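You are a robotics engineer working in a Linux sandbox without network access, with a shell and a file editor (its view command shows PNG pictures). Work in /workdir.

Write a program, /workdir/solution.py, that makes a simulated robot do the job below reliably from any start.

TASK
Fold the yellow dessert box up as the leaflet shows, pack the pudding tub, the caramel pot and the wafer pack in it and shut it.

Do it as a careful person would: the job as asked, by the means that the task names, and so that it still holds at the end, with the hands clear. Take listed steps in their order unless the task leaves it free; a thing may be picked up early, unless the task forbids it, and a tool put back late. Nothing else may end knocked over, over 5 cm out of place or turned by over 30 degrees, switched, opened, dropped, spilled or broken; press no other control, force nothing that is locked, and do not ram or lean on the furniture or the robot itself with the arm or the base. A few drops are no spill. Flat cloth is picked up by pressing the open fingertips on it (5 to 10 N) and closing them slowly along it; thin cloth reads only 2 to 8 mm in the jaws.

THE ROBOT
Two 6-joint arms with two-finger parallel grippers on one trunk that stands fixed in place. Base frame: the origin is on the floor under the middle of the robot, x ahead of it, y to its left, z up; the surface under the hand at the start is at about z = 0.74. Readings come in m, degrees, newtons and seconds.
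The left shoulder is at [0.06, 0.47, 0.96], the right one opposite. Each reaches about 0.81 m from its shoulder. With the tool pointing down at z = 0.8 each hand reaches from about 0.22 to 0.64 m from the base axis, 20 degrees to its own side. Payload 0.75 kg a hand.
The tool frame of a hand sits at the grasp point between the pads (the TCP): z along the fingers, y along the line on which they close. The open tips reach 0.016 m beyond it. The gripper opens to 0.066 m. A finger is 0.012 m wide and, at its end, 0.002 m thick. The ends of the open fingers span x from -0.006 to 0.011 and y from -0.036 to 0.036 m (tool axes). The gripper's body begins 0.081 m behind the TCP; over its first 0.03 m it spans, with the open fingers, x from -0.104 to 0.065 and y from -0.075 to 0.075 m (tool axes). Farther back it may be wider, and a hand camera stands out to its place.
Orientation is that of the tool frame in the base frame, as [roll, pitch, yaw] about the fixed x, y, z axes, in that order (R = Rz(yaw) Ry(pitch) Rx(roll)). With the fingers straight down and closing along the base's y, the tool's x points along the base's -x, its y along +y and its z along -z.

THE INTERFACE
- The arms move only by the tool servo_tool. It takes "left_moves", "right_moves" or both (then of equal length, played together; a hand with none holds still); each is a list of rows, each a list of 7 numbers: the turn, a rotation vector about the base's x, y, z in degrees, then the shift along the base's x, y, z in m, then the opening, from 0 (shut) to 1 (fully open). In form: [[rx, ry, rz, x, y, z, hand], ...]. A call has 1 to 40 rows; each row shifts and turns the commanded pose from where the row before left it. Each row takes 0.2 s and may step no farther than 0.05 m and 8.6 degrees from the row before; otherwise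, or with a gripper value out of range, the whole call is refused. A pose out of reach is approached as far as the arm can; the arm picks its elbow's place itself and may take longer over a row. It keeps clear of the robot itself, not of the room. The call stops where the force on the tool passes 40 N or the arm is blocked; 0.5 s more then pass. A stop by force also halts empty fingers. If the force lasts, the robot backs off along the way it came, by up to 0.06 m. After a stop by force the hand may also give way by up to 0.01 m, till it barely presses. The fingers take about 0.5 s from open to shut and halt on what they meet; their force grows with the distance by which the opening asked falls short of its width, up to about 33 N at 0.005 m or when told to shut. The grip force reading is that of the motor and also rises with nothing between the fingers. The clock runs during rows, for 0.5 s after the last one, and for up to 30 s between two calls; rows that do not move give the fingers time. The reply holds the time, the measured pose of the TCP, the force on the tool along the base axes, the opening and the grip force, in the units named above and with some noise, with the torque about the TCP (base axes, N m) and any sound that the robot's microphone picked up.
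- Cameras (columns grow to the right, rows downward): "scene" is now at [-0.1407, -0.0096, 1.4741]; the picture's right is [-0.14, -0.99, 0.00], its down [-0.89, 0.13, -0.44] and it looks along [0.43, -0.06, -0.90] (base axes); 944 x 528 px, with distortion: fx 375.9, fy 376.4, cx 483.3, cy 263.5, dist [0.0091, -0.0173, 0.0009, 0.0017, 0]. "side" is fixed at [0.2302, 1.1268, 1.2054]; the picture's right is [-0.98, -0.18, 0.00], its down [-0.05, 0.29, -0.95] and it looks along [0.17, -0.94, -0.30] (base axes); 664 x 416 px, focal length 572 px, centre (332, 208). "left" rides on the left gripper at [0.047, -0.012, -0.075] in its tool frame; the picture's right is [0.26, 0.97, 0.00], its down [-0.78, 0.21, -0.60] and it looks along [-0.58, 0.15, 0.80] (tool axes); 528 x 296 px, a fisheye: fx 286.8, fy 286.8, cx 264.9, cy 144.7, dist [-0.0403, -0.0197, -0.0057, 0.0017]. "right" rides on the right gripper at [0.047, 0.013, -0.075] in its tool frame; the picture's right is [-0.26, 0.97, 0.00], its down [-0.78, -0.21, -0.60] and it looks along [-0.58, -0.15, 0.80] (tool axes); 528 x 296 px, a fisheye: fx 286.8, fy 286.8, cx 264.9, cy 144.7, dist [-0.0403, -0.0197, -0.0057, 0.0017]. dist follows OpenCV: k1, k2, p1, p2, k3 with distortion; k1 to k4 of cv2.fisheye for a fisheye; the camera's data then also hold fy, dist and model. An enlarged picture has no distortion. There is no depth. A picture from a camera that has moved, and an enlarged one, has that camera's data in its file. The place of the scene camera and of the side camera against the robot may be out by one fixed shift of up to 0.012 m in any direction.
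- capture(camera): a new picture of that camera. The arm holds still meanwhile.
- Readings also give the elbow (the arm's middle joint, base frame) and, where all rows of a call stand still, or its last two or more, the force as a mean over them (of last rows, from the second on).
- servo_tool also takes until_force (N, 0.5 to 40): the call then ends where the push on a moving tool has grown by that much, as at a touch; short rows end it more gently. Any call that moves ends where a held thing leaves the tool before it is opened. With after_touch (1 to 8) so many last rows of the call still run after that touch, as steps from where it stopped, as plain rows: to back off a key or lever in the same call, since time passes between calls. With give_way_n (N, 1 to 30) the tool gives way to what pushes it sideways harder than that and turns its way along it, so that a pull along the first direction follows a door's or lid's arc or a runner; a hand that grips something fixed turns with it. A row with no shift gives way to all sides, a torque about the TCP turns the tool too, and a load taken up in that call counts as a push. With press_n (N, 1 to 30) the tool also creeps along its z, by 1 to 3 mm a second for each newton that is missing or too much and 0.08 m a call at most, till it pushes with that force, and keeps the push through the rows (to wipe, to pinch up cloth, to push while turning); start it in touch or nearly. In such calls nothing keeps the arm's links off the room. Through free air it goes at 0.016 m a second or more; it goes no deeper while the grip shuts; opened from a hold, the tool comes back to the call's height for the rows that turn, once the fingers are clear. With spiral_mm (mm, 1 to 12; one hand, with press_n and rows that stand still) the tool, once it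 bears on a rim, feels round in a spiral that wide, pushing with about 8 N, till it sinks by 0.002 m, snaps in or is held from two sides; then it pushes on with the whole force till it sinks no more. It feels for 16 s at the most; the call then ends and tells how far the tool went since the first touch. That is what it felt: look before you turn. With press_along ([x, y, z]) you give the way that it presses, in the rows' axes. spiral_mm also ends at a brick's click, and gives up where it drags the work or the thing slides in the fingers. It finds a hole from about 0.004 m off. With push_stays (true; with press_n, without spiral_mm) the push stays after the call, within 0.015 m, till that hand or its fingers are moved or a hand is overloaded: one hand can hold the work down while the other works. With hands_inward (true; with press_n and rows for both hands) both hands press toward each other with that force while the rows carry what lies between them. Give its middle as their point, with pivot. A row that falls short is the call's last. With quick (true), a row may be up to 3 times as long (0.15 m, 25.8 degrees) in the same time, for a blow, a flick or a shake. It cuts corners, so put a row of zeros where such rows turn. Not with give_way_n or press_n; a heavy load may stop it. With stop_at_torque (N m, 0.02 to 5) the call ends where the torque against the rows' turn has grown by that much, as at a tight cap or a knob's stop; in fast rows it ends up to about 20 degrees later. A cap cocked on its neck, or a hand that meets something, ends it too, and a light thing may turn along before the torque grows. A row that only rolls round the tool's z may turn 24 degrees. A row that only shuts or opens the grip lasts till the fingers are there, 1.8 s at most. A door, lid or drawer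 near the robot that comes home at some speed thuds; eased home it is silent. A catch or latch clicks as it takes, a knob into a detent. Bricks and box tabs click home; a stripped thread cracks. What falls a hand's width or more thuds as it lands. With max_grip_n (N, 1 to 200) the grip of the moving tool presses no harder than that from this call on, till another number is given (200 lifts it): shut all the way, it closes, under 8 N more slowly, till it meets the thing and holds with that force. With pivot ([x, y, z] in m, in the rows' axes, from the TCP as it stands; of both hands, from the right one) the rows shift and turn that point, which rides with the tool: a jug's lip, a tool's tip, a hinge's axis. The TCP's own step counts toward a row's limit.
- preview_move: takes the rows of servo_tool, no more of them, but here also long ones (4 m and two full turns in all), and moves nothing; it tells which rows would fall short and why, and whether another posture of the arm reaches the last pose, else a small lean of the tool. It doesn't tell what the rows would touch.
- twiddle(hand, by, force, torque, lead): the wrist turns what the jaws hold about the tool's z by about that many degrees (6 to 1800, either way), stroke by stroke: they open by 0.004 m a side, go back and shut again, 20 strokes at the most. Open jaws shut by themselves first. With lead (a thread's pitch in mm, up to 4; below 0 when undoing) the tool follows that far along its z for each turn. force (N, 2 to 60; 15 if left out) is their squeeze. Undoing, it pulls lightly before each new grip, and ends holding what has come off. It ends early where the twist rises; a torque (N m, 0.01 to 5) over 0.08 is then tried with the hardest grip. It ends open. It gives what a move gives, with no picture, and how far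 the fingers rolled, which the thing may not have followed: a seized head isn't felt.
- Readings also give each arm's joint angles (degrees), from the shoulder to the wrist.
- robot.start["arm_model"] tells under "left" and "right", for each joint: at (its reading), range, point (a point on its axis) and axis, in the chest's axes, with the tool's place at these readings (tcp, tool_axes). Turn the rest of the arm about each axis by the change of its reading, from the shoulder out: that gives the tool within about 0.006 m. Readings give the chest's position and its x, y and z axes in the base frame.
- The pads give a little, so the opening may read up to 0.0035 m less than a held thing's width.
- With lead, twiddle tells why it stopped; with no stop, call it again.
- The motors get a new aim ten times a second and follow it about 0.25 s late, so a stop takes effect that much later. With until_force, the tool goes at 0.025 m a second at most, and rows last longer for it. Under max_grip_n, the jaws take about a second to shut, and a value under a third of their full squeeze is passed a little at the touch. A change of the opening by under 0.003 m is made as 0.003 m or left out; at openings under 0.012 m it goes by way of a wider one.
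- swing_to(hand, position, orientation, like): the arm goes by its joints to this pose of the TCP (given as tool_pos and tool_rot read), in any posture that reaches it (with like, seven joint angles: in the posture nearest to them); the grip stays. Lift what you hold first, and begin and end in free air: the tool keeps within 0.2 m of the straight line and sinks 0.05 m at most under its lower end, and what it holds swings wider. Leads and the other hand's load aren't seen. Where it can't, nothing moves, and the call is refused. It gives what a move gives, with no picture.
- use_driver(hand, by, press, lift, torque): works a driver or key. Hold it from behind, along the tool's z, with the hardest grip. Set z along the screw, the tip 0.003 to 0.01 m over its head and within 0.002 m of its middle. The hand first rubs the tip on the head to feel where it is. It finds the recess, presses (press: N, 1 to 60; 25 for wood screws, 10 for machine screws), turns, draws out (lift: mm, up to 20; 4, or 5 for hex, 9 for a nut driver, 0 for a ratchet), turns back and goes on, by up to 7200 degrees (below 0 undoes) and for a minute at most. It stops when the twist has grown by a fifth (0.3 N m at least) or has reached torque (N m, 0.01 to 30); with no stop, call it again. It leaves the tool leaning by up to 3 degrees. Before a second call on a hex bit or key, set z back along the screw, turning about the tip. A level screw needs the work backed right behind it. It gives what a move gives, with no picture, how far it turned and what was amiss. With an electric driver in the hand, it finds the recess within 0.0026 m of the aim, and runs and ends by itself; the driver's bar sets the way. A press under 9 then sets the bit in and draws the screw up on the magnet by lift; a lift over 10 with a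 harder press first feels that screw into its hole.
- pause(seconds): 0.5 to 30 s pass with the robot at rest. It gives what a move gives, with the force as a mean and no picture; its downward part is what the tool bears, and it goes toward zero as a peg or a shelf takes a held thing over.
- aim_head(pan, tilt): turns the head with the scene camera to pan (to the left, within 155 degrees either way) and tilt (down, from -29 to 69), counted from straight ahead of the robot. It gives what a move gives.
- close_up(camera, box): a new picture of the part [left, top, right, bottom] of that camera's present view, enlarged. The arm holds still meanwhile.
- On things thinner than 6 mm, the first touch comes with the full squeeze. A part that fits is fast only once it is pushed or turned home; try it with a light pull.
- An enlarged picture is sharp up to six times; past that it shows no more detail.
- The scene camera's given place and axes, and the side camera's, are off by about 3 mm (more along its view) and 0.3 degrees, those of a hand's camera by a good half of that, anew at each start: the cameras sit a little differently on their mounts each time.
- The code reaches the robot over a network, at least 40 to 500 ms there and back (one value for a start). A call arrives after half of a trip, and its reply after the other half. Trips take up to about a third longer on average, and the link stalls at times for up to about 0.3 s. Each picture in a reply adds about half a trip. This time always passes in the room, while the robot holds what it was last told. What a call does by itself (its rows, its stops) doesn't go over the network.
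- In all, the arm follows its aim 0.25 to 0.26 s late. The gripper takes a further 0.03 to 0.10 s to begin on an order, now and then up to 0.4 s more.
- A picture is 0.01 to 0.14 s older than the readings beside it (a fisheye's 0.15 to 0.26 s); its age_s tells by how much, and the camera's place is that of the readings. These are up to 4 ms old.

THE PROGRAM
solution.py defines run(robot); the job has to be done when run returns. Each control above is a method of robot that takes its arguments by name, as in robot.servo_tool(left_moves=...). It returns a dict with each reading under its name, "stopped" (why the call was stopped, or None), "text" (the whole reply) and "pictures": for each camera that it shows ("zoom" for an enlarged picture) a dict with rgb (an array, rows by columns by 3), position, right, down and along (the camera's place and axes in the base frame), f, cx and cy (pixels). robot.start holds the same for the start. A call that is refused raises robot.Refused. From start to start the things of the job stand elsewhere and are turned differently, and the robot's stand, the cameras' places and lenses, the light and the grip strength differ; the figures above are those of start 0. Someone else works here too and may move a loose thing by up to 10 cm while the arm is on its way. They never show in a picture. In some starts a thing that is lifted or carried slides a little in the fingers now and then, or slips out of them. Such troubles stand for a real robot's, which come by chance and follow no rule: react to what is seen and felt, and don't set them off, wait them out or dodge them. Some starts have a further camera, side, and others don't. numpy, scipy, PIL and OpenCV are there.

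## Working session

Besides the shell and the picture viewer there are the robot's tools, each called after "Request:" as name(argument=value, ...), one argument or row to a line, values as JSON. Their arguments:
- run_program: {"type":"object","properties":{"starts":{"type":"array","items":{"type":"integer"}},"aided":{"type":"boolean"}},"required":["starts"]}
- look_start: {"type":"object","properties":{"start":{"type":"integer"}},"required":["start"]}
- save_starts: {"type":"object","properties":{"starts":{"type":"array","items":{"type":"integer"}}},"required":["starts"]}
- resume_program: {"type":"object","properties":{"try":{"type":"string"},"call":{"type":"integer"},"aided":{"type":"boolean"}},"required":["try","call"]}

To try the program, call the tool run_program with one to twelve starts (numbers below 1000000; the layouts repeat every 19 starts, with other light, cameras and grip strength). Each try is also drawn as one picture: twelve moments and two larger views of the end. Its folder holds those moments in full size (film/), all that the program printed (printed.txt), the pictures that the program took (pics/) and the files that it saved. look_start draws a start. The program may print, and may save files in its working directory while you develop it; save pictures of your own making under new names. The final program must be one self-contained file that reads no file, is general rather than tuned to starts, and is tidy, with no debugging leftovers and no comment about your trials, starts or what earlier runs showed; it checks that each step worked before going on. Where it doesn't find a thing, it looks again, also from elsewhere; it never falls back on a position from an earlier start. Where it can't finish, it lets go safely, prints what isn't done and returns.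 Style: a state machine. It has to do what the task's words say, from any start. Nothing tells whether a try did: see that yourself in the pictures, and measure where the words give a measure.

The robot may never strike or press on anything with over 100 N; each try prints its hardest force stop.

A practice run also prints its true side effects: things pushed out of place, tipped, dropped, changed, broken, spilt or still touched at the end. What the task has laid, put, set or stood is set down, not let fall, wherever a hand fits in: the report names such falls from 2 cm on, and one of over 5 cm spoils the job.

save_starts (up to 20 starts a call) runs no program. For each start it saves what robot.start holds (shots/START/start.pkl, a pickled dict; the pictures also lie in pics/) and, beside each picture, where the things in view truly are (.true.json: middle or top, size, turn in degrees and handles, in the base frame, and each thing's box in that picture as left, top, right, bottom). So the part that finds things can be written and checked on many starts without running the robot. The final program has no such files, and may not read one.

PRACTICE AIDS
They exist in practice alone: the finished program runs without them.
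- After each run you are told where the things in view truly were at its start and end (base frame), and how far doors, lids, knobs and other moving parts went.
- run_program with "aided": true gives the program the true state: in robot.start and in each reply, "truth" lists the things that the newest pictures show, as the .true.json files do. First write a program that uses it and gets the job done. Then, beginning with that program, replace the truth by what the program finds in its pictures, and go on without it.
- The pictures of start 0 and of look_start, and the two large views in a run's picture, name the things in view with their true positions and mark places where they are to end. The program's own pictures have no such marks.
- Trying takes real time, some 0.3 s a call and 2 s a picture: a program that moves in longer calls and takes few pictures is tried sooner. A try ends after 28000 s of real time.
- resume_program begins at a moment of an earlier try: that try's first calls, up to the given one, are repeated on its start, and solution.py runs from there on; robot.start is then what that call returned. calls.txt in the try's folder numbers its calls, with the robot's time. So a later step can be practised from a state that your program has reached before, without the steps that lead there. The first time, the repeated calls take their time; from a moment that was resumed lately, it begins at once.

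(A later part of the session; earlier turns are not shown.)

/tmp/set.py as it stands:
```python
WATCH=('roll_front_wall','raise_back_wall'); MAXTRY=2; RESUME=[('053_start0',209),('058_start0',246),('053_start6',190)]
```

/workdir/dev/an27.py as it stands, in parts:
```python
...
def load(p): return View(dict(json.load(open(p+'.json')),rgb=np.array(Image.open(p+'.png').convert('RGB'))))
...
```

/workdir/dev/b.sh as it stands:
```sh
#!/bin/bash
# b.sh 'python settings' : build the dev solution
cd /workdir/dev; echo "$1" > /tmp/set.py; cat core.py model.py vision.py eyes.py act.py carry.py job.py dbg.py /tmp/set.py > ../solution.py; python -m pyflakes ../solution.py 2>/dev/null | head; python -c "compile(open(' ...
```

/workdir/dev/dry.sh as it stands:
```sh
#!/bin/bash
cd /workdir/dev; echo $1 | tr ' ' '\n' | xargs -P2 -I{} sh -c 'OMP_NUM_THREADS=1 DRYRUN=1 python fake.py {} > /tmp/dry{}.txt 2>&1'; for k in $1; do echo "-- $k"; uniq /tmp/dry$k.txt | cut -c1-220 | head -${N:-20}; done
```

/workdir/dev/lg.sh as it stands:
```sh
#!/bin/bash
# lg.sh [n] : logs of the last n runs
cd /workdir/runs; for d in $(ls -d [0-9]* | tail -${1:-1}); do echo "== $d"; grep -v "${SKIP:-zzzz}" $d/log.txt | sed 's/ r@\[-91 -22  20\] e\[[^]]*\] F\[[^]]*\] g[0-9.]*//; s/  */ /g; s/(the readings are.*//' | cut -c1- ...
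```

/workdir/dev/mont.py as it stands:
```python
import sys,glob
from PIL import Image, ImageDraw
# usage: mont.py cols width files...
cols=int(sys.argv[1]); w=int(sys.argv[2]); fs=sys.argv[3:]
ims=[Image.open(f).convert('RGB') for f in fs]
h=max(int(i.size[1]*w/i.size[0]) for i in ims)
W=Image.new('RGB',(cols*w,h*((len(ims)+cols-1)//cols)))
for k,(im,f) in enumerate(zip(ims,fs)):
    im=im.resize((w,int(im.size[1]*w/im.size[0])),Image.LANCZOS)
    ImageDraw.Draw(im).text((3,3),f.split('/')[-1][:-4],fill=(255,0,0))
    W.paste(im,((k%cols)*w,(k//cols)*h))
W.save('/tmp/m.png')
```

```bash
cd /workdir/dev && cat carry.py job.py
```

```text
SLOTS = {'wafer pack': (47, -8), 'caramel pot': (-1, -22), 'pudding tub': (-51, -2)}
ROOM = 0.165


def hand_points(gap):
    """Points on the fingers and on the body of a hand, in its tool frame."""
    fingers = [(0.0025 + x * min(0.0055 + 0.34 * d, 0.027), s * (gap / 2 + y * min(0.002 + 0.37 * d, 0.021)), 0.016 - d)
               for d in np.arange(0, 0.09, 0.006) for x in (-1, -0.5, 0, 0.5, 1) for y in (0, 1) for s in (-1, 1)]
    blocks = (((-0.03, 0.035), (-0.075, 0.075), (-0.102, -0.081)), ((-0.104, -0.03), (-0.024, 0.024), (-0.15, -0.095)),
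              ((0.035, 0.065), (-0.03, 0.03), (-0.1, -0.066)))
    body = [p for block in blocks for p in itertools.product(*(np.linspace(a, b, int((b - a) / 0.012) + 2) for a, b in block))]
    return np.array(fingers + body)


class Transfer:
    """Moving one of the three things with the left hand."""

    def __init__(self, rig, name):
        self.rig, self.arm, self.name = rig, rig.left, name
        self.solid, self.place = GOODS[name], rig.goods[name]
        self.obstacles = np.vstack([rig.box.surface()] + [GOODS[other].surface(place) for other, place in rig.goods.items() if other != name])
        self.tree = cKDTree(self.obstacles)
        stance, self.lift = self.solid.stance(self.place.lying)
        self.righting = turn(Z, self.place.yaw) @ stance.T @ turn(Z, -self.place.yaw)
        self.hands = {gap: hand_points(gap) for gap in (min(self.solid.width + more, FULL_GAP) for more in (0.026, 0.014))}
        self.grip_point = tip() - 0.006 * Z * self.place.lying
        self.grip_height = self.solid.height / 2 if self.place.lying else 0.009

    def taking(self, R, foot=None, **more):
        foot = self.place.foot if foot is None else foot
        return at(foot + (self.lift if self.place.lying else self.grip_height) * Z, R, self.grip_point, **more)

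    def putting(self, R, foot, **more):
        return at(foot + self.grip_height * Z, R, self.grip_point, **more)

    def clearance(self, pose, gap):
        points = self.hands[gap] @ pose['R'].T + pose['p']
        ground = np.where(points[:, 0] < 0.205, 0.845, self.rig.floor(points, 0.006))
        return min(self.tree.query(points[points[:, 2] > ground + 0.012], distance_upper_bound=0.012)[0].min(), 0.012,
                   0.012 * ((points[:, 2] - ground).min() > 0.002))

    def joints(self, pose, near=None):
        """The joint angles for a pose if it is well within reach, else None."""
        chain = self.arm.chain
        if chain.slack(pose['p'], pose['R']) < 0.008:
            return None
        q, miss = chain.posture(pose['p'], pose['R']) if near is None else chain.solve(pose['p'], pose['R'], near, 100)
        return q if miss < 1e-4 and abs(q[5]) < 2.9 and abs(q[3]) < 1.6 and 0.35 < q[4] < 2.1 else None

    def grasps(self, choices):
        """Of the choices (cost, tool axes, anything), those that the hand has room and reach for, the best first."""
        rated = [(cost + 4000 * (0.012 - room) + 500 * (FULL_GAP - gap), R, gap, more) for cost, R, more in choices for gap in self.hands
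                 if (room := self.clearance(self.taking(R), gap)) > 0.004]
        for _, R, gap, more in sorted(rated, key=lambda r: r[0]):
            if (q := self.joints(self.taking(R))) is not None:
                yield R, gap, q, more

    def spots(self):
        """Free places on the board or the table beyond the room that the folding takes, the nearest first."""
        rig, radius = self.rig, self.solid.radius
        spots = level_grid(np.arange(0.29, 0.56, 0.01), np.arange(ROOM + radius + 0.012, 0.4, 0.01), 0).reshape(-1, 3)
        spots[:, 2], local = rig.floor(spots), rig.on_board(spots)
        outside = (np.abs(local) - BOARD_HALF).max(1)
        firm = (outside < -radius - 0.005) | ((local[:, 1] > BOARD_HALF[1] + 0.055) & (np.abs(local[:, 0]) < BOARD_HALF[0] - 0.02))
        free = cKDTree(self.obstacles[:, :2]).query(spots[:, :2])[0]
        cost = np.linalg.norm(spots - self.place.foot, axis=1) + 3 * np.maximum(radius + 0.04 - free, 0) + 0.03 * (outside > 0)
        good = firm & (local[:, 1] < rig.table_end - radius - 0.02) & (free > radius + 0.02)
        return spots[good][cost[good].argsort()]

    def set_aside(self):
        """Stand the thing on a free spot; False if there is no way to."""
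        yaw, choices = self.place.yaw, []
        for closing in range(0, 360, 15) if self.solid.round and not self.place.lying else (yaw + 90, yaw - 90):
            for lean in (45, 38, 52) if self.place.lying else (0, 12, -12, 24, -24, 34, -34):
                towards = turn(Z, yaw if self.place.lying else closing + 90) @ X
                choices.append((abs(lean - 45 * self.place.lying), leaning(turn(Z, closing) @ X, towards, lean), None))
        spots = self.spots()
        for R, gap, q, _ in itertools.islice(self.grasps(choices), 6):
            for spot, swivel in itertools.product(np.vstack([spots[:5], spots[5:150:5]]), (0, -30, 30, -60, 60, -90, 90)):
                end = self.putting(turn(Z, swivel) @ self.righting @ R, spot)
                if self.clearance(end, min(self.hands)) > 0.01 and self.joints(end, q) is not None:
                    self.move(R, gap, spot, end['R'])
                    return True
        return False

    def pack(self):
        """Stand the thing in its place in the tray; False if there is no way to."""
        if self.place.lying:
            return False
        box, choices = self.rig.box, []
        foot = box.at(*SLOTS[self.name], 3)
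        for flip in 1, -1:
            R = leaning(box.along(0, flip), box.along(-1, 0), 8) if self.solid.round else leaning(box.along(-flip, 0), box.along(0, 1), 10)
            if self.joints(self.putting(R, foot)) is not None:
                swivels = range(-90, 91, 15) if self.solid.round else [(self.place.yaw - box.yaw) % 180 + k for k in (-270, -90, 90)]
                choices += [(abs(swivel) / 10 + 3 * (flip < 0), turn(Z, swivel) @ R, R) for swivel in swivels if abs(swivel) < 150]
        for R, gap, q, R_end in self.grasps(choices):
            if self.joints(self.putting(R_end, foot), q) is not None:
                self.move(R, gap, foot, R_end)
                return True
        return False

    def move(self, R, gap, foot, R_end):
        self.take(R, gap)
        origin, R = self.place.foot, self.arm.R
        try:
            self.carry(origin, foot, R_end)
        except Setback:
            if self.holds():
                self.carry(self.arm.p + self.arm.R @ self.grip_point - self.grip_height * Z, origin, R)
            raise
        finally:
            self.release()
        self.rig.goods[self.name] = self.place._replace(foot=foot, lying=False, yaw=self.place.yaw + np.degrees(log_rot(R_end @ R.T)[2]))

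    def holds(self):
        return self.solid.width - 0.013 < self.rig.gap(self.arm) < self.solid.width + 0.004

    def take(self, R, gap):
        """Look once more from just above the thing, and take it by its sides."""
        rig, arm = self.rig, self.arm
        over = self.height_near(self.place.foot, self.place.foot[2] + self.lift + self.solid.radius) - self.place.foot[2] + 0.015
        rig.go(arm, self.taking(R, self.place.foot + over * Z + 0.012 * R[:, 0], gap=FULL_GAP), height=0.12, wait=4)
        seen = rig.find_again(rig.hand_picture(arm), self.name, 0.012)
        if not seen or np.linalg.norm(seen.foot - self.place.foot) > 0.012:
            del rig.goods[self.name]
            raise Setback(f'the {self.name} is no longer where it was')
        if not self.solid.round:
            R = turn(Z, (seen.yaw - self.place.yaw + 90) % 180 - 90) @ R
        self.place = seen
        rig.move(arm, self.taking(R, seen.foot + (over - 0.012) * Z, gap=gap))
        rig.settle(arm)
        rig.move(arm, self.taking(R), step=0.012)
        rig.settle(arm, within=0.0015)
        rig.move(arm, dict(gap=0, rows=1), wait=4, max_grip_n=5)
        arm.load = self.name

    def height_near(self, point, least):
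        near = np.linalg.norm((self.obstacles - point)[:, :2], axis=1) < self.solid.radius + 0.035
        return self.obstacles[near, 2].max(initial=least)

    def carry(self, start, end, R_end):
        """Carry the thing as low as what stands along the way allows, and set it down."""
        rig, arm, R = self.rig, self.arm, self.arm.R
        if not self.holds():
            raise Setback(f'the fingers missed the {self.name}')
        shares, swivel = np.linspace(0, 1, int(np.linalg.norm(end - start) / 0.02) + 2), log_rot(R_end @ R.T)
        feet = start + shares[:, None] * (end - start)
        heights = [self.height_near(foot, rig.floor(foot, 0.06)) + 0.012 + 0.02 * self.place.lying for foot in feet]
        feet[:, 2] = [max(heights[max(i - 1, 0):i + 2]) for i in range(len(feet))]
        rig.move(arm, *[self.putting(exp_rot(swivel * t) @ R, foot) for t, foot in zip(shares, feet)], step=0.022)
        rig.settle(arm)
        rig.move(arm, self.putting(R_end, end - 0.001 * Z), step=0.01, wait=1)
        rig.settle(arm, within=0.002, tries=2)

    def release(self):
        arm = self.arm
        arm.load = None
        self.rig.move(arm, dict(gap=self.solid.width + 0.009, rows=1), dict(rows=4), dict(p=arm.p - 0.03 * arm.R[:, 2], step=0.012))


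class GiveUp(Exception):
    """A step has failed too often."""


SIDES = [('side', NEAR), ('side', FAR)]
FRONT_EARS = [('front ear', FAR), ('front ear', NEAR)]
BACK_EARS = [('back ear', FAR), ('back ear', NEAR)]
WINGS = [('wing', NEAR), ('wing', FAR)]


class Job(Eyes):
    """The state machine. A state judges by the last look whether its step is done, and then returns the next state.
    Otherwise it acts and returns nothing: the hands let go, the robot looks, and the same state judges again."""

    def __init__(self, robot):
        super().__init__(robot)
        self.state, self.interrupted = 'survey', None
        self.tries, self.reviewed, self.calibrations = collections.Counter(), False, 0

    def work(self):
        try:
            while self.state != 'done':
                self.step()
            print('The box is folded, packed and shut.')
        except GiveUp as reason:
            print(f'Not done: {self.state.replace("_", " ")} and all that follows ({reason}).')
            with contextlib.suppress(Setback):
                self.withdraw()

    def step(self):
        try:
            if not self.reviewed:
                self.review()
            if self.state in self.NEED_ROOM and self.in_the_way():
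                self.state, self.interrupted = 'clear_space', self.state
            self.reviewed = False
            following = getattr(self, self.state)()
            if following:
                self.state, self.reviewed = following, True
        except Setback as setback:
            print(f'{self.state}: {setback}')
            self.attempt('recover', 25)

    def attempt(self, what, limit=4):
        """Count a try at something, and tell how many went before it."""
        self.tries[what] += 1
        if self.tries[what] > limit:
            raise GiveUp(f'{limit} tries to {what} were not enough')
        return self.tries[what] - 1

    def withdraw(self):
        let_go(self, self.left, self.right)
        park(self, self.left, self.right)

    def review(self):
        self.withdraw()
        if self.board:
            self.look_at_box()
            if self.state in ('clear_space', 'pack', *self.NEED_ROOM):
                self.look_at_goods()

    def slack_creases(self, creases, least):
        return [crease for crease in creases if self.box.bends[crease] < least]

    def middle(self, y):
        """The x of the board's middle line at a y."""
        return self.board.foot[0] - np.tan(np.radians(self.board.yaw)) * (y - self.board.foot[1])

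    def is_at(self, goal, dx, dy, turned=5):
        return abs(self.box.x - goal.x) < dx and abs(self.box.y - goal.y) < dy and abs(self.box.yaw - goal.yaw) < turned

    def station(self, x, y):
        """The box at a working place, but farther off if the board is, and then farther left to stay in the left hand's reach."""
        farther = max(self.middle(y) - 0.465, 0)
        return Box(x + farther, y + 0.9 * farther, 0, self.box.bends)

    def in_the_way(self):
        return [name for name, place in self.goods.items() if GOODS[name].surface(place)[:, 1].min() < ROOM]

    def set_aside(self, names):
        """Set one of these things aside, or else the thing that stands closest to them."""
        others = sorted(set(self.goods) - set(names), key=lambda other: np.linalg.norm(self.goods[other].foot - self.goods[names[0]].foot))
        if not any(Transfer(self, name).set_aside() for name in [*names, *others[:1]]):
            raise Setback(f'there is no way to take the {names[0]}')

    # The states, in their order.

    NEED_ROOM = 'overhang', 'bring_front_near', 'fold_front_ears', 'raise_front_wall', 'bring_tray_near'

    def survey(self):
        if self.board:
            return 'clear_space'
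        self.attempt('find the box')
        self.search_blank()
        self.calibrate()
        self.look_at_board()
        self.look_at_goods()

    def clear_space(self):
        if not self.in_the_way():
            return self.interrupted or 'overhang'
        self.attempt('clear space', 12)
        self.set_aside(sorted(self.in_the_way(), key=lambda name: -self.goods[name].foot[1]))

    def overhanging(self):
        """The side that can be reached from below when it sticks out over the board's edge."""
        return NEAR if self.middle(-0.075) > 0.418 else FAR

    def overhang(self):
        middle = self.middle(-0.075)
        x = np.clip(0.405, middle - 0.058, middle - 0.038) if self.overhanging() == NEAR else middle + 0.038
        goal = Box(x, -0.075 - 1.2 * max(x - 0.405, 0), self.board.yaw, self.box.bends)
        if self.is_at(goal, 0.005, 0.012, 3):
            return 'calibrate_again'
        self.attempt('slide the blank over the edge', 6)
        drag(self, self.right, goal, -10, 15)

    def calibrate_again(self):
        if self.loose:
            return 'prime_side'
        self.attempt('calibrate', 3)
        self.calibrate()
        self.look_at_board()
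        self.loose = list(SIDES)

    def prime_side(self):
        s = -self.overhanging()
        if self.box.bends['side', s] > 5:
            return 'fold_sides'
        if abs(self.on_board(self.box.at(0, 0))[0]) < 0.031:
            return 'overhang'
        prime_side(self, s, 38 + 5 * self.attempt('bend a side up'))

    def fold_sides(self):
        sides = self.slack_creases(SIDES, 66)
        if not sides:
            return 'fold_back_ears'
        s = self.overhanging() if len(sides) > 1 else sides[0][1]
        more = 3 * self.attempt(f'fold side {s}')
        hold(self, self.left, -20, 40, 28)
        fold_side(self, s, (10 if s == NEAR else 15) + more)

    def fold_back_ears(self):
        self.loose = SIDES + BACK_EARS
        if not (ears := self.slack_creases(BACK_EARS, 64)):
            return 'bring_front_near'
        self.attempt('fold the back ears')
        hold(self, self.left, -20, 40, 28)
        for ear in ears:
            fold_ear(self, self.right, ear, 15, 3)

    def bring_front_near(self):
        goal = self.station(0.4, -0.045)
        if self.is_at(goal, 0.008, 0.01):
            return 'fold_front_ears'
        self.attempt('slide the blank to the left', 6)
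        drag(self, self.right, goal, -10, 15)

    def fold_front_ears(self):
        self.loose = SIDES + FRONT_EARS + BACK_EARS
        if not (ears := self.slack_creases(FRONT_EARS, 64)):
            return 'stand_far_side'
        squeeze = 2 + self.attempt('fold the front ears')
        hold(self, self.right, 0, -38, 26, towards=(0, -1))
        for ear in ears:
            fold_ear(self, self.left, ear, 22 if ear[1] == FAR else 15, squeeze)

    def stand_far_side(self):
        if self.box.bends['side', FAR] > 72 or self.tries['stand the far side up']:
            return 'raise_front_wall'
        self.attempt('stand the far side up')
        hold(self, self.right, 0, -38, 26, towards=(0, -1))
        grip_side(self, self.left, FAR, 25)

    def raise_front_wall(self):
        self.loose = SIDES + FRONT_EARS + BACK_EARS + ['front', 'rim', 'inner']
        if self.box.bends['front'] > 28:
            return 'roll_front_wall'
        self.attempt('raise the front wall')
        raise_front(self)

    def roll_front_wall(self):
        if self.box.bends['front'] > 78 and self.box.bends['rim'] + self.box.bends['inner'] > 160:
            return 'seat_tabs'
        self.attempt('roll the inner wall')
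        self.heard = ''
        roll_front(self)

    def seat_tabs(self):
        self.box.bends.update({'front': 90, 'rim': 85, 'inner': 95, **dict.fromkeys(SIDES + FRONT_EARS, 90)})
        self.loose = BACK_EARS + ['back', 'lid']
        if self.heard.count('click') > 1 or self.tries['seat the tabs'] > 1:
            return 'square_back_ears'
        press_rim(self, 20, 15 + 6 * self.attempt('seat the tabs'))

    def square_back_ears(self):
        """An ear that stands out over the back wall would jam it."""
        ears = self.slack_creases(BACK_EARS, 87)
        if not ears or self.tries['square the back ears'] > self.tries['raise the back wall']:
            return 'raise_back_wall'
        self.attempt('square the back ears', 5)
        press_rim(self, 35, 15)
        for ear in ears:
            fold_ear(self, self.right, ear, 15, 4)

    def raise_back_wall(self):
        if self.box.bends['back'] > 18:
            return 'bring_lid_near'
        if self.slack_creases(BACK_EARS, 87) and self.tries['square the back ears'] <= self.tries['raise the back wall']:
            return 'square_back_ears'
        self.attempt('raise the back wall')
        raise_back(self)

    def bring_lid_near(self):
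        goal = Box(max(0.405, self.middle(-0.07) - 0.08), -0.07, 0, self.box.bends)
        if self.is_at(goal, 0.012, 0.015):
            return 'fold_wings'
        self.attempt('slide the tray to the right', 6)
        drag(self, self.left, goal, -12, 26)

    def fold_wings(self):
        self.loose = ['back', 'lid', 'flap', *WINGS]
        if not (wings := self.slack_creases(WINGS, 80)):
            return 'fold_flap'
        s = wings[0][1]
        self.attempt(f'fold wing {s}', 6)
        hold(self, self.left, 0, -12, 22, towards=(0, 1), force=22, gap=0.06)
        (turn_wing if self.box.bends['wing', s] < 40 else pinch_wing)(self, s)

    def fold_flap(self):
        if self.box.bends['flap'] > 46:
            return 'bring_tray_near'
        top = 112 + 5 * self.attempt('fold the flap')
        press_rim(self, 35, 14)
        fold_flap(self, top)

    def bring_tray_near(self):
        goal = self.station(0.39, -0.005)
        if self.is_at(goal, 0.01, 0.01, 6):
            return 'pack'
        self.attempt('slide the tray to the left', 6)
        drag(self, self.left, goal, -20, 22)

    def is_packed(self, name):
        place = self.goods[name]
        extent = np.abs(self.box.measure(GOODS[name].surface(place))[:, :2]).max(0)
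        return not place.lying and (extent < (84, 52)).all() and np.linalg.norm(self.box.measure(place.foot)[:2] - SLOTS[name]) < 12

    def pack(self):
        for name in GOODS:
            if name not in self.goods:
                raise Setback(f'the {name} is nowhere to be seen')
            if not self.is_packed(name):
                self.attempt(f'pack the {name}', 6)
                if not Transfer(self, name).pack():
                    self.set_aside([name])
                return None
        return 'shut_lid'

    def shut_lid(self):
        self.loose = ['back', 'lid', 'flap']
        if self.box.bends['back'] > 80 and self.box.bends['lid'] > 82:
            return 'done'
        self.attempt('shut the lid')
        press_rim(self, 35, 10)
        raise_lid(self)
        self.move(self.left, dict(force=0 * Z, rows=2), dict(p=self.left.p + 0.04 * Y + 0.025 * Z))
        park(self, self.left)
        self.look_at_box()
        tuck_flap(self)
        hold(self, self.left, 0, 48, 25, towards=(0, 1), force=15, gap=0.05, height=51)
        let_go(self, self.right)
        park(self, self.right)


def run(robot):
    Job(robot).work()
```

```bash
cd /workdir/dev && cat dbg.py fake.py; ls; ls ../runs | tail -30
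```

```text
import pickle, os, time, sys
np.set_printoptions(precision=1, suppress=True, linewidth=200)
DRY=bool(os.environ.get('DRYRUN')); WATCH=(); STOP=None; RESUME=None; CAM='scene'; AID=False; FRESH=True; MAXTRY=99; CROP={'roll_front_wall':(-100,100,15,130),'raise_back_wall':(-130,130,-285,-40)}
SH={'right side':'Sn','left side':'Sf','right front ear':'FEn','left front ear':'FEf','right back ear':'BEn','left back ear':'BEf','front wall':'F','wall top':'T','inner wall':'I','back wall':'B','lid':'L','lid flap':'Fl','right lid wing':'Wn','left lid wing':'Wf'}
PN={'Sn':('side',-1),'Sf':('side',1),'FEn':('front ear',-1),'FEf':('front ear',1),'BEn':('back ear',-1),'BEf':('back ear',1),'F':'front','T':'rim','I':'inner','B':'back','L':'lid','Fl':'flap','Wn':('wing',-1),'Wf':('wing',1)}
NP={v:k for k,v in PN.items()}
def truth(r): return {t['name'].replace('yellow dessert box ',''):t for t in r.get('truth',[])}
def LOG(*a):
    with open('log.txt','a') as f: print(*a,file=f)
def packview(v): return dict(v.__dict__,rgb=cv2.imencode('.png',np.uint8(v.rgb))[1])
def _grid(x,y,z,h=0.006):
    g=np.stack(np.meshgrid(*[np.linspace(a,b,int((b-a)/h)+2) for a,b in(x,y,z)],indexing='ij'),-1); m=np.ones(g.shape[:3],bool); m[1:-1,1:-1,1:-1]=0; return g[m]
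BODY=np.vstack([_grid(*b) for b in(((-.03,.035),(-.075,.075),(-.102,-.081)),((-.03,.03),(-.03,.03),(-.24,-.1)),((-.104,-.03),(-.024,.024),(-.15,-.095)),((.035,.065),(-.03,.03),(-.1,-.066)))])
def fingers(gap,d0=0):
    P=[]
    for d in np.arange(d0,0.097,0.005):
        w=0.0055+min(d*.34,.0215)-.007*(d>.072); t=0.002+min(d*.37,.019)
        for x in np.linspace(-w,w,5):
            for y in(0,t/2,t): P+=[(0.0025+x,s*(gap/2+y),0.016-d) for s in(1,-1)]
    return np.array(P)
def cloud(arm,q,gap,d0=0):
    p,R,pts,_=arm.chain.links(q); fa=[]
    for a,b in((pts[2],pts[4]),):
        d=unit(b-a); e=unit(np.cross(d,Z)); f=np.cross(d,e)
        fa+=[a+(b-a)*t+0.032*(np.cos(k)*e+np.sin(k)*f) for t in np.linspace(0,1.08,30) for k in np.arange(12)*np.pi/6]
    return np.vstack([BODY@R.T+p,fa]),fingers(gap,d0)@R.T+p
_PC={}
def boxcloud(box):
    out=[];nm=[]
    for k,(_,_,_,poly) in PANELS.items():
        if k not in _PC:
            poly=np.array(poly,np.float32); g=_grid(*zip(poly.min(0),poly.max(0)),(0,0.1),4); g=g[g[:,2]==0]; _PC[k]=np.array([p for p in g if cv2.pointPolygonTest(poly,(float(p[0]),float(p[1])),True)>=-.5])/1000
        R,t=box.place(k); out.append(_PC[k]@R.T+t); nm+=[k]*len(_PC[k])
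    return np.vstack(out),nm

class Dev(Job):
    def __init__(s,robot):
        s.robot=robot; RESUME or super().__init__(robot); s.n=0; s.T={}; s.seen={}; s.worst={}; s.last=None; s.inwatch=False; s.t0=time.time(); s.T.update(truth(robot.start)); s.bias=np.zeros(2)
        if RESUME:
            ds=[]
            for run,n in RESUME:
                with open(f'/workdir/runs/{run}/snap.pkl','rb') as f:
                    while (d:=pickle.load(f))['n']!=n: pass
                ds.append(d)
            if DRY: d=next(d for d,(run,n) in zip(ds,RESUME) if run.endswith('start'+sys.argv[1]))
            else: d=min(ds,key=lambda d:np.abs(np.subtract(d['reading']['left_joint angles']+d['reading']['right_joint angles']+[d['reading']['time']],robot.start['left_joint angles']+robot.start['right_joint angles']+[robot.start['time']])).sum())
            d['tries']=collections.Counter() if FRESH else d['tries']
            def obj(c,d): o=c.__new__(c); o.__dict__.update(d); return o
            s.__dict__.update(d); s.box=Box(**d['box']); s.calibration=obj(Calibration,d['calibration']); s.scene=obj(View,d['scene'])
            s.board=Place(*d['board']); s.goods={k:Place(*v) for k,v in d['goods'].items()}
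            for h in('left','right'): a=obj(Arm,d[h]); a.chain=obj(Chain,a.chain); a.nominal=obj(Chain,a.nominal); setattr(s,h,a)
            s.pics={k:dict(v,rgb=np.zeros((296,528,3))) for k,v in d['pics'].items()}; robot.start['pictures']=dict(robot.start.get('pictures') or {},**s.pics); s.t0=time.time()
        else: s.pics={k:dict(v,rgb=None) for k,v in robot.start['pictures'].items() if k!='scene'}
    def snap(s):
        if not s.board: return
        d={k:v for k,v in s.__dict__.items() if k not in('robot','last')}; d['reading']={k:v for k,v in s.reading.items() if k!='pictures'}
        d.update(box=s.box.__dict__,calibration=s.calibration.__dict__,scene=dict(s.scene.__dict__,rgb=None),board=tuple(s.board),goods={k:tuple(v) for k,v in s.goods.items()})
        for a in s.left,s.right: d[a.name]=dict(a.__dict__,path=None,chain=a.chain.__dict__,nominal=a.nominal.__dict__)
        with open('snap.pkl','ab') as f: pickle.dump(d,f)
    def call(s,tool,**k):
        s.n+=1; r=super().call(tool,**k)
        if r.get('pictures') and 'truth' in r: s.seen=truth(r); s.T.update(s.seen)
        for h in re.findall(r'heard: (.*)',r['text']): LOG('   ~',s.n,h[:100])
        if r['stopped'] or 'out of reach' in r['text']: LOG('   !',s.n,r['stopped'] or [l for l in r['text'].split('\n') if 'out of reach' in l][0][:300])
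        return r
    def truebox(s):
        b=s.seen.get('yellow dessert box')
        return b and Box(*b['centre'][:2],b['yaw']%360-180,{k:np.nan for k in HINGES}|{PN[SH[k]]:t['now'] for k,t in s.seen.items() if k in SH and 'now' in t})
    def withdraw(s):
        super().withdraw(); s.snap()
    def step(s):
        if s.state==STOP: s.state='done'; return
        st=s.state; super().step()
        if DRY:
            w=[f'{a}:{k}={v[0]*1000:.0f}{v[1]}' for (a,k),v in s.worst.items() if v[0]<(0.008 if k in('hand','deck','reach') else 0.004)]
            if w: print('HIT',st,' '.join(w))
            s.worst={}
    def attempt(s,what,limit=4):
        k=super().attempt(what,min(limit,MAXTRY+2*what.startswith(('slide','fold wing','clear')))); k and LOG('>',what,k); return k
    def close_up(s,*a,**k): s.last=super().close_up(*a,**k); return s.last
    def look_at_box(s):
        if DRY: return
        guess=s.box; n=s.n; t=time.process_time()
        try: super().look_at_box()
        finally:
            b=s.box; tb=s.truebox(); f=lambda k:f'{NP[k]}={b.bends[k]:.0f}'+(f'/{tb.bends[k]:.0f}' if tb and abs(tb.bends[k]-b.bends[k])>3 else '')
            LOG(f'[{n}] {s.state} {b.x:.3f} {b.y:.3f} {b.yaw:.1f}',f'd{np.array([b.x-tb.x,b.y-tb.y])*1000-s.bias}' if tb and np.abs(np.array([b.x-tb.x,b.y-tb.y])*1000-s.bias).max()>2 else '',*map(f,s.loose),*[f'({NP[k]}{v:.0f})' for k,v in tb.bends.items() if k not in s.loose and abs(v-b.bends[k])>13] if tb else '')
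            with open('looks.pkl','ab') as f: pickle.dump(('box',n,s.state,packview(s.last),guess.__dict__,list(s.loose),tb and tb.__dict__,s.bias,s.seen),f)
    def tell(s,k,p):
        t=s.seen.get(k); return f'{k[:3]}({p.foot[0]:.3f},{p.foot[1]:.3f}{",L" if p.lying else ""}) s{p.score:.2f}'+(f' d{(p.foot[:2]-t["centre"][:2])*1000-s.bias}' if t else '')
    def look_at_goods(s):
        if DRY:
            if not s.goods: s.goods={k:Place(np.r_[t['centre'][:2],t['foot_top_z'][0]],90 if t['tilt']>45 else t['yaw'],t['tilt']>45,1) for k,t in s.T.items() if k in GOODS}
            return
        old={k:p.foot for k,p in s.goods.items()}; super().look_at_goods()
        new=[s.tell(k,p) for k,p in s.goods.items() if k not in old or np.linalg.norm(p.foot-old[k])>0.002 or s.state=='pack']+[k+' MISSING' for k in GOODS if k not in s.goods]
        if new:
            LOG('    ',*new)
            with open('looks.pkl','ab') as f: pickle.dump(('goods',s.n,s.state,packview(s.last),s.box.__dict__,tuple(s.board),s.table_end,s.bias,s.seen),f)
    def find_again(s,view,name,reach=0.016):
        if DRY: return s.goods[name]
        p=super().find_again(view,name,reach)
        if view.fisheye:
            LOG('     hand:',p and f'{s.tell(name,p)} moved{(p.foot-s.goods[name].foot)[:2]*1000}')
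            with open('looks.pkl','ab') as f: pickle.dump(('hand',s.n,name,packview(view),tuple(s.goods[name]),s.bias,s.seen),f)
        return p
    def search_blank(s):
        if not DRY: return super().search_blank()
        b=s.T['yellow dessert box']; s.box=Box(*b['centre'][:2],b['yaw']%360-180); s.scene=View(s.robot.start['pictures']['scene'])
    def calibrate(s):
        if DRY: return
        super().calibrate(); b=s.T.get('yellow dessert box'); c=s.calibration
        if b: s.bias=(np.array([s.box.x,s.box.y])-b['centre'][:2])*1000
        LOG('   cal bias',s.bias,'res',len(c.log),max(c.log),)
    def look_at_board(s):
        if DRY: t=s.T['white prep board']; s.board=Place(np.r_[t['centre'][:2],TABLE_TOP],t['yaw']+90,False,1); s.table_end=0.58; return
        super().look_at_board(); t=s.seen.get('white prep board'); LOG(f'   board {s.board.foot[:2]*1000} {s.board.yaw:.1f} s{s.board.score:.2f} end {s.table_end:.3f}',(s.board.foot[:2]-t['centre'][:2])*1000-s.bias if t else '')
    def err(s,a):
        p,R=s.pose(a); r=s.reading
        return f"{a.name[0]}@{s.box.measure(a.p+a.R@tip()).round().astype(int)} e{np.round((p-a.p)*1000).astype(int)} F{np.round(r[a.name+'_contact_force']).astype(int)} g{1000*s.gap(a):.1f}"
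    def play(s,aims,wait=0,**o):
        super().play(aims,wait,**o)
        if DRY:
            for a in aims:
                if len(aims[a])>1: s.check(a)
        elif s.state in WATCH and not o.get('quick') and max(map(len,aims.values()))>1:
            c=CROP.get(s.state); Eyes.close_up(s,np.array([s.box.at(u,v,h) for u in c[:2] for v in c[2:] for h in(0,70)]) if c else s.box.corners()); tb=s.truebox()
            LOG(f'   .{s.n}',*[s.err(a) for a in(s.left,s.right) if not a.parked],f'box {tb.x:.3f} {tb.y:.3f} {tb.yaw:.0f}' if tb else '',*[f'{NP[k]}{v:.0f}' for k,v in tb.bends.items() if k in s.loose and v==v] if tb else '')
    def check(s,arm):
        o=s.left if arm is s.right else s.right; O=cKDTree(np.vstack(cloud(o,o.q,o.gap))); BC=None
        if s.box: bc,nm=boxcloud(s.box); BC=cKDTree(bc)
        else: return
        G={k:cKDTree(GOODS[k].surface(p)) for k,p in s.goods.items() if not(arm.load or s.state in('pack','clear_space'))}
        for q,p,R,f,g in arm.path:
            body,fi=cloud(arm,q,g,0.06); al=np.vstack([body,fingers(g)@R.T+p]); d,i=BC.query(np.vstack([body,fi]),distance_upper_bound=0.02); j=d.argmin()
            vals={'hand':O.query(al,distance_upper_bound=0.02)[0].min(),'board':body[:,2].min()-BOARD_TOP-0.01,'deck':np.maximum(al[:,0]-0.19,al[:,2]-0.833).min(),
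                  'reach':arm.chain.slack(p,R)+0.003,'lim':np.degrees(np.minimum(q-arm.chain.limits[:,0],arm.chain.limits[:,1]-q)[[0,1,3,4,5]].min())/1000,'wrist':np.degrees(q[4])/1000-0.015}
            for k,t in G.items(): vals[k[:3]]=t.query(al,distance_upper_bound=0.02)[0].min()-0.004
            if d[j]<1: vals[NP.get(nm[i[j]],'base')]=d[j]
            for k,v in vals.items():
                key=(arm.name[0],k); s.worst[key]=min(s.worst.get(key,(1,)),(v,'@%d,%d,%d'%tuple(s.box.measure(p))))
if DRY: Transfer.holds=lambda s:True
def run(robot):
    j=Dev(robot); j.work(); LOG('END',j.state,j.n,round(time.time()-j.t0)); print(j.state,j.n,{k:v for k,v in j.tries.items() if v>1})
"""dry run: python fake.py START [run n]"""
import sys,os,pickle,json,runpy,numpy as np
from scipy.spatial.transform import Rotation as Rot
st=int(sys.argv[1]); os.makedirs(f'/tmp/fake{st}',exist_ok=True); os.chdir(f'/tmp/fake{st}')
[os.remove(f) for f in('snap.pkl','log.txt') if os.path.exists(f)]
M=runpy.run_path('/workdir/solution.py')
class Refused(Exception): pass
class Fake:
    Refused=Refused
    def __init__(s):
        s.start=pickle.load(open(f'/workdir/shots/{st}/start.pkl','rb')); T={}; s.Refused=Refused
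        for c in('scene','side','left','right'):
            T.update({t['name']:t for t in json.load(open(f'/workdir/shots/{st}/pics/000_{c}.true.json'))['things']})
        s.start['truth']=list(T.values()); s.r=dict(s.start); s.ch={h:M['Chain'](s.start,h) for h in('left','right')}
        s.q={h:c.home.copy() for h,c in s.ch.items()}; s.cmd={h:c.pose(c.home+c.give(c.home,np.zeros(3))) for h,c in s.ch.items()}; s.t=0
        if M['RESUME']:
            s.full=s.start; s.start={k:v for k,v in s.start.items() if k not in('arm_model','pictures')}; b=M['Dev'](s)
            for a in(b.left,b.right): s.q[a.name]=a.q-a.offset; s.cmd[a.name]=a.told
    def put(s,h):
        c=s.ch[h]; s.q[h],e=c.solve(*s.cmd[h],s.q[h]); q=s.q[h]-c.give(s.q[h],np.zeros(3)); p,R=c.pose(q)
        s.r.update({h+'_tool_pos':p.tolist(),h+'_tool_rot':Rot.from_matrix(R).as_euler('xyz',degrees=True).tolist(),h+'_joint angles':np.insert(np.degrees(q),2,0).tolist()}); return e
    def rep(s,**k): return dict(s.r,**dict(dict(pictures={},text='',stopped=None),**k))
    def swing_to(s,hand,position,orientation,like):
        s.q[hand]=np.radians(np.delete(like,2)); s.cmd[hand]=(np.array(position),Rot.from_euler('xyz',orientation,degrees=True).as_matrix()); s.put(hand); return s.rep()
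    def servo_tool(s,**k):
        for h in('left','right'):
            for r in k.get(h+'_moves',[]):
                m=3 if k.get('quick') else 1; assert np.linalg.norm(r[:3])<8.6*m and np.linalg.norm(r[3:6])<0.05*m and 0<=r[6]<=1,r
                p,R=s.cmd[h]; s.cmd[h]=(p+r[3:6],Rot.from_rotvec(r[:3],degrees=True).as_matrix()@R); e=s.put(h); s.r[h+'_opening']=r[6]*.066
                if e>0.002: print('FAKE: reach',h,round(e,4),np.round(np.degrees(s.q[h])))
        return s.rep()
    def close_up(s,camera,box): return dict(pictures={'zoom':s.r['pictures']['scene']},text='',stopped=None)
    def capture(s,camera): return dict(pictures={camera:s.r['pictures'][camera]},text='',stopped=None)
    def pause(s,seconds): return s.rep()
    def aim_head(s,pan,tilt): return s.rep()
M['run'](Fake())
act.py
act_v1.py
act_v2.py
an10.py
an11.py
an12.py
an13.py
an14.py
an15.py
an16.py
an17.py
an18.py
an19.py
an20.py
an21.py
an22.py
an23.py
an24.py
an25.py
an26.py
an27.py
an30.py
an31.py
an4.py
an5.py
an9.py
b.sh
bot.py
carry.py
core.py
core_v1.py
dbg.py
dbg_v1.py
dry.sh
e1.py
e10.py
e11.py
e12.py
e13.py
e14.py
e15.py
e16.py
e17.py
e18.py
e19.py
e2.py
e20.py
e21.py
e22.py
e23.py
e24.py
e25.py
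e26.py
e27.py
e28.py
e29.py
e3.py
e30.py
e31.py
e4.py
e5.py
e6.py
e7.py
e8.py
e9.py
eyes.py
fake.py
go.sh
job.py
kin.py
last.sh
lg.sh
lib0.py
looks.py
mk.sh
mkset.py
model.py
mont.py
off.py
rect.py
sub.py
vis0.py
vision.py
036_start3
037_start3
038_start3
039_start3
040_start3
041_start3
042_start3
043_start3
044_start3
045_start3
046_start3
047_start3
048_start3
049_start3
050_start3
051_start3
052_start0
052_start13
052_start15
052_start5
052_start6
053_start0
053_start3
053_start6
054_start0
055_start3
056_start0
057_start3
058_start0
059_start6
```

```bash
cd /workdir/dev && ./lg.sh 1; ./b.sh "MAXTRY=3" && N=30 ./dry.sh "3 6"
```

```text
== 059_start6
[190] bring_front_near 0.430 -0.025 -1.5 d[2.3 0.1] Sn=62 Sf=68 BEf=84 BEn=84
[205] fold_front_ears 0.426 -0.027 -1.1 Sn=62 Sf=61 FEf=69 FEn=71 BEf=84 BEn=85
[213] stand_far_side 0.421 -0.028 -1.3 Sn=61 Sf=78 FEf=70 FEn=72 BEf=84 BEn=84
[227] raise_front_wall 0.420 -0.028 -1.7 d[2.2 0.4] Sn=78 Sf=72 FEf=68 FEn=75 BEf=84 BEn=73 F=41/44 T=1 I=6/1
 .232 r@[-92 -22 20] e[-1 -3 -2] F[-6 -5 3] g2.0 box 0.421 -0.026 -1 F42 T1 I1 Sn89 FEn86 BEn73 BEf84
 .234 r@[-92 -22 20] e[-1 -2 -2] F[-2 -1 16] g2.1 box 0.421 -0.026 -1 F42 T1 I1 Sn89 FEn85 BEn73 BEf84
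 .237 l@[ 12 102 82] e[5 4 1] F[-8 10 0] g60.3 r@[-92 -22 20] e[-1 -3 -2] F[-1 -1 16] g2.1 box 0.421 -0.026 -1 F85 T4 I3 Sn90 FEn89 BEn73 Sf69 FEf88 BEf84
 .239 l@[12 65 70] e[8 8 0] F[-7 14 4] g65.2 r@[-92 -22 20] e[ 1 -3 -2] F[-1 -1 16] g2.2 box 0.423 -0.029 -2 F91 T30 I13 Sn90 FEn99 BEn73 Sf70 FEf101
 .241 l@[12 47 43] e[8 6 2] F[-8 11 4] g49.8 r@[-92 -22 20] e[ 0 -3 -2] F[-1 -2 16] g2.2 box 0.423 -0.029 -2 F91 T78 I12 Sn89 FEn90 BEn73 Sf87 FEf108 BEf84
 .243 l@[12 54 3] e[ 2 3 -1] F[-11 14 10] g28.6 r@[-92 -22 20] e[ 0 -3 -3] F[-1 -1 16] g2.1 box 0.422 -0.026 0 F89 T96 I62 Sn90 FEn90 BEn73 Sf90 FEf90 BEf84
 ! 244 stopped in row 10 (left hand): the held thing left the tool; the commanded pose is now the measured one
 .248 l@[12 63 15] e[-1 3 -5] F[ 14 -14 -5] g10.5 r@[-92 -22 20] e[-1 -3 -3] F[-4 -3 13] g2.0 box 0.421 -0.025 0 F90 T70 I109 Sn92 FEn90 BEn73 Sf88 FEf90 BEf84
 .250 l@[12 63 15] e[-1 3 -5] F[ 13 -14 0] g8.8 r@[-92 -22 20] e[-1 -3 -3] F[-1 -2 12] g2.0 box 0.421 -0.025 0 F90 T71 I109 Sn92 FEn90 BEn73 Sf88 FEf90 BEf84
 .252 l@[12 63 6] e[ 0 4 -4] F[-1 2 22] g9.0 r@[-92 -22 20] e[-1 -3 -3] F[ 0 -1 13] g2.0 box 0.420 -0.024 1 F90 T76 I104 Sn89 FEn90 BEn73 Sf89 FEf90 BEf84
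 .254 l@[12 63 70] e[ 3 2 -2] F[ 6 -5 -5] g30.5 r@[-92 -22 20] e[-1 -3 -3] F[-1 -2 14] g2.0 box 0.421 -0.024 0 F90 T76 I102 Sn89 FEn90 BEn73 Sf89 FEf90 BEf84
 .256 l@[ 12 63 115] e[ 3 -1 2] F[ 14 -15 -1] g30.5 r@[-92 -40 61] e[-1 0 0] F[ 6 8 -5] g30.0 box 0.421 -0.024 0 F90 T76 I102 Sn89 FEn90 BEn73 Sf89 FEf90 BEf84
[257] roll_front_wall 0.419 -0.025 -0.6 Sn=88 Sf=89 FEf=94 FEn=90 BEf=84 BEn=73 F=89 T=43/76 I=144
 ~ 263 click, click
[265] seat_tabs 0.418 -0.022 -0.1 BEf=83 BEn=71 B=0 L=0
[280] square_back_ears 0.415 -0.010 -0.1 BEf=93 BEn=93 B=1 L=0
 .284 l@[-15 63 22] e[ 0 -2 2] F[-7 8 3] g8.5 box 0.418 -0.011 0 B-0 BEn95 BEf93
 .286 l@[-15 67 22] e[-1 -3 3] F[ 6 -9 -3] g8.5 box 0.417 -0.011 1 B-1 BEn95 BEf93
 .290 l@[-15 67 22] e[-2 -2 3] F[ 4 -6 -3] g8.5 r@[ 15 -231 44] e[-1 4 -1] F[-8 -3 3] g65.9 box 0.417 -0.009 0 L0 BEn95
 .292 l@[-15 63 22] e[3 5 1] F[-1 8 16] g8.7 r@[ 15 -231 44] e[ 0 4 -1] F[-6 -3 3] g65.9 box 0.421 -0.004 1 L6 BEn95
 .294 l@[-15 63 22] e[3 4 2] F[-1 5 15] g8.7 r@[ 15 -20 217] e[0 2 2] F[-10 -8 -2] g65.9 box 0.421 -0.005 1 B86 L11 BEn95
 .296 l@[-15 63 22] e[2 4 1] F[ 0 6 16] g8.7 r@[ 15 -138 178] e[2 2 0] F[11 5 -1] g65.9 box 0.421 -0.005 1 L4 BEn95
 .298 l@[-15 63 22] e[2 4 1] F[-1 6 16] g8.7 r@[ 15 -168 223] e[ 2 -1 -1] F[8 3 0] g65.9 box 0.421 -0.005 1 B34 BEn95 BEf93
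 .300 l@[-30 63 64] e[-2 1 -1] F[ 6 -11 -4] g30.0 r@[ 15 -194 260] e[1 0 2] F[ 2 2 -4] g65.9 box 0.420 -0.007 1 B34 BEn95 BEf93
[301] raise_back_wall 0.418 -0.007 0.6 BEf=92 BEn=93 B=34 L=-1
[308] bring_lid_near 0.414 -0.046 1.1 BEf=92 BEn=93 B=33 L=-1
[318] fold_wings 0.414 -0.045 1.1 B=38 L=16 Fl=0 Wn=56 Wf=6/10
> fold wing -1 1
[329] fold_wings 0.411 -0.043 2.8 B=38/34 L=10/17 Fl=1/-3 Wn=88 Wf=7
[339] fold_wings 0.413 -0.043 2.8 d[ 2.7 -3. ] B=38 L=18 Fl=-1 Wn=89 Wf=57
> fold wing 1 1
[349] fold_wings 0.411 -0.038 3.1 d[2.2 1.2] B=37 L=18 Fl=0 Wn=88 Wf=93
 ! 358 stopped in row 5 (right hand): the force on the tool passed its limit at 45 N 
[362] fold_flap 0.414 0.050 2.5 B=5 L=47/38 Fl=40/51 Wn=89 Wf=94
> fold the flap 1
[372] fold_flap 0.404 0.062 -3.0 B=8 L=25/29 Fl=56 Wn=87 Wf=94
[378] bring_tray_near 0.423 0.025 -1.9 d[2.5 1.4] B=8 L=25/30 Fl=60/56 Wn=87 Wf=93
 hand: waf(0.444,0.280) s0.92 d[2.2 1.6] moved[1. 1.]
[397] pack 0.426 0.026 -2.6 d[2.2 1.5] B=8 L=26/30 Fl=58 Wn=87 Wf=93
 waf(0.470,0.000) s0.51 d[ 1.2 -15.1] car(0.585,0.295) s0.88 d[ 0.4 -0.4] pud(0.369,0.202) s0.77 d[0.6 0.6]
> pack the wafer pack 1
 hand: None
> recover 1
[403] pack 0.425 0.026 -2.3 B=8 L=26/30 Fl=58 Wn=87 Wf=94
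 waf(0.470,0.000) s0.50 d[ 1.2 -15.1] car(0.585,0.295) s0.87 d[ 0.4 -0.4] pud(0.413,0.140) s0.79 d[0.8 0.5]
END pack 405 770
-- 3
HIT prime_side l:deck=5@-120,29,11
HIT fold_sides r:deck=7@-118,-37,14
HIT fold_wings r:Fl=0@-68,-161,100
HIT fold_wings r:Fl=0@68,-161,100
HIT bring_tray_near l:T=2@-6,16,16 l:F=2@-8,25,16
HIT shut_lid r:Fl=0@2,-65,65 r:L=1@2,-80,81 l:Fl=2@0,57,69
The box is folded, packed and shut.
done 374 {'seat the tabs': 2, 'fold wing -1': 2, 'fold wing 1': 2}
-- 6
HIT fold_wings r:Fl=0@-68,-161,100
HIT fold_wings r:Fl=0@68,-161,100
HIT bring_tray_near l:T=1@1,20,16
HIT shut_lid r:Fl=0@2,-65,65 r:L=1@2,-80,81 l:Fl=2@0,57,69
The box is folded, packed and shut.
done 375 {'seat the tabs': 2, 'fold wing -1': 2, 'fold wing 1': 2}
```

```bash
cd /workdir/dev && cat off.py looks.py; ls ../runs/053_start0/pics | head -20; python - <<'E'
import json,glob
for s in range(19):
    T={}
    for c in('scene','side','left','right'):
        try: T.update({t['name']:t for t in json.load(open(f'/workdir/shots/{s}/pics/000_{c}.true.json'))['things']})
        except Exception as e: pass
    f=lambda k:'(%.3f,%.3f,%.0f)'%(*T[k]['centre'][:2],T[k].get('yaw',0)) if k in T else None
    print(s,'board',f('white prep board'),'box',f('yellow dessert box'),'w',f('wafer pack'),'p',f('caramel pot'),'t',f('pudding tub'),[k for k in T if 'box' not in k and k not in('white prep board','wafer pack','caramel pot','pudding tub')])
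E
```

```text
"""offline helpers: records from looks.pkl"""
import pickle,glob,cv2,numpy as np,os,sys
src=''.join(open(f'/workdir/dev/{f}.py').read() for f in('core','model','vision','eyes','act','carry','job')); exec(src)
np.set_printoptions(precision=1,suppress=True,linewidth=200)
def unpack(d):
    v=View.__new__(View); v.__dict__.update(d); v.rgb=np.float32(cv2.imdecode(d['rgb'],1)); return v
def records(pat,kind):
    for f in sorted(glob.glob(f'/workdir/runs/{pat}/looks.pkl')):
        with open(f,'rb') as h:
            while True:
                try: r=pickle.load(h)
                except EOFError: break
                if r[0]==kind: yield f.split('/')[-2],r
"""python looks.py RUN n1 n2 ... : montage of look pictures (with fit overlay if -o)"""
import sys,pickle,cv2,numpy as np
run=sys.argv[1]; want=[int(a) for a in sys.argv[2:] if a.isdigit()]; ims=[]
with open(f'/workdir/runs/{run}/looks.pkl','rb') as f:
    while True:
        try: r=pickle.load(f)
        except EOFError: break
        if r[0]=='box' and r[1] in want:
            im=cv2.imdecode(r[3]['rgb'],1)[...,::-1].copy(); cv2.putText(im,f'{r[1]} {r[2]}',(5,22),0,.7,(255,255,255),2); ims.append(im)
w=min(1500//min(len(ims),2),900); ims=[cv2.resize(i,(w,int(i.shape[0]*w/i.shape[1])),interpolation=cv2.INTER_AREA) for i in ims]; h=max(i.shape[0] for i in ims)
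ims=[np.pad(i,((0,h-i.shape[0]),(0,0),(0,0))) for i in ims]; c=min(len(ims),2); ims+=[ims[0]*0]*(-len(ims)%c)
cv2.imwrite('/tmp/m.png',np.vstack([np.hstack(ims[i:i+c]) for i in range(0,len(ims),c)]))
000_left.json
000_left.png
000_right.json
000_right.png
000_scene.json
000_scene.png
000_side.json
000_side.png
005_scene.json
005_scene.png
006_zoom.json
006_zoom.png
009_left.json
009_left.png
011_left.json
011_left.png
014_left.json
014_left.png
016_left.json
016_left.png
0 board (0.397,-0.028,-90) box (0.397,-0.026,180) w (0.524,0.146,-74) p (0.306,0.310,4) t (0.434,0.217,-55) []
1 board (0.442,-0.137,-91) box (0.442,-0.135,179) w (0.444,0.100,-139) p (0.569,0.185,-88) t (0.340,0.157,-145) []
2 board (0.442,-0.165,-90) box (0.442,-0.164,180) w (0.466,0.203,122) p (0.503,0.067,-61) t (0.337,0.179,-54) []
3 board (0.445,-0.040,-89) box (0.445,-0.038,-179) w (0.409,0.225,167) p (0.568,0.239,138) t (0.307,0.147,-135) []
4 board (0.437,-0.108,-89) box (0.437,-0.106,-179) w (0.543,0.254,-172) p (0.467,0.185,122) t (0.381,0.140,100) []
5 board (0.395,-0.224,-90) box (0.395,-0.222,-180) w (0.351,-0.005,-97) p (0.408,0.004,91) t (0.412,0.211,1) []
6 board (0.497,-0.064,-90) box (0.497,-0.063,-180) w (0.445,0.280,-143) p (0.588,0.296,57) t (0.426,0.154,-130) []
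7 board (0.432,-0.171,-89) box (0.432,-0.170,-179) w (0.370,0.185,-141) p (0.552,0.053,-151) t (0.285,0.152,169) []
8 board (0.440,-0.097,-90) box (0.440,-0.095,-180) w (0.429,0.258,-105) p (0.404,0.122,0) t (0.313,0.216,-112) []
9 board (0.400,-0.080,-90) box (0.400,-0.078,180) w (0.472,0.264,-11) p (0.554,0.210,-40) t (0.280,0.188,103) []
10 board (0.432,-0.171,-89) box (0.432,-0.169,-179) w (0.466,0.186,133) p (0.585,0.138,-140) t (0.414,0.085,38) []
11 board (0.400,-0.130,-90) box (0.400,-0.128,-180) w (0.348,0.205,177) p (0.455,0.245,68) t (0.362,0.103,132) []
12 board (0.441,-0.174,-89) box (0.441,-0.172,-179) w (0.286,0.111,85) p (0.367,0.082,-20) t (0.348,0.203,-140) []
13 board (0.450,-0.280,-90) box (0.450,-0.278,180) w (0.548,0.000,-50) p (0.507,0.073,-94) t (0.402,0.113,-178) []
14 board (0.387,-0.209,-88) box (0.387,-0.207,-178) w (0.324,0.101,-174) p (0.346,0.167,179) t (0.462,0.164,-69) []
15 board (0.443,0.004,-90) box (0.443,0.005,-180) w (0.515,0.339,1) p (0.326,0.236,46) t (0.447,0.232,92) []
16 board (0.441,-0.112,-90) box (0.441,-0.110,180) w (0.552,0.214,165) p (0.569,0.117,-13) t (0.354,0.209,73) []
17 board (0.442,-0.248,-91) box (0.442,-0.246,179) w (0.468,0.138,-125) p (0.389,0.128,145) t (0.315,-0.075,85) []
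18 board (0.493,-0.150,-91) box (0.493,-0.149,179) w (0.488,0.105,97) p (0.411,0.222,12) t (0.417,0.075,164) []
```

```bash
cd /workdir/dev && python mont.py 3 620 ../shots/5/pics/000_scene.png ../shots/13/pics/000_scene.png ../shots/17/pics/000_scene.png ../runs/053_start0/pics/005_scene.png ../runs/052_start13/pics/005_scene.png ../runs/052_start5/pics/005_scene.png; ls ../runs/052_start13/pics | head
```

```text
000_left.json
000_left.png
000_right.json
000_right.png
000_scene.json
000_scene.png
000_side.json
000_side.png
005_scene.json
005_scene.png
```

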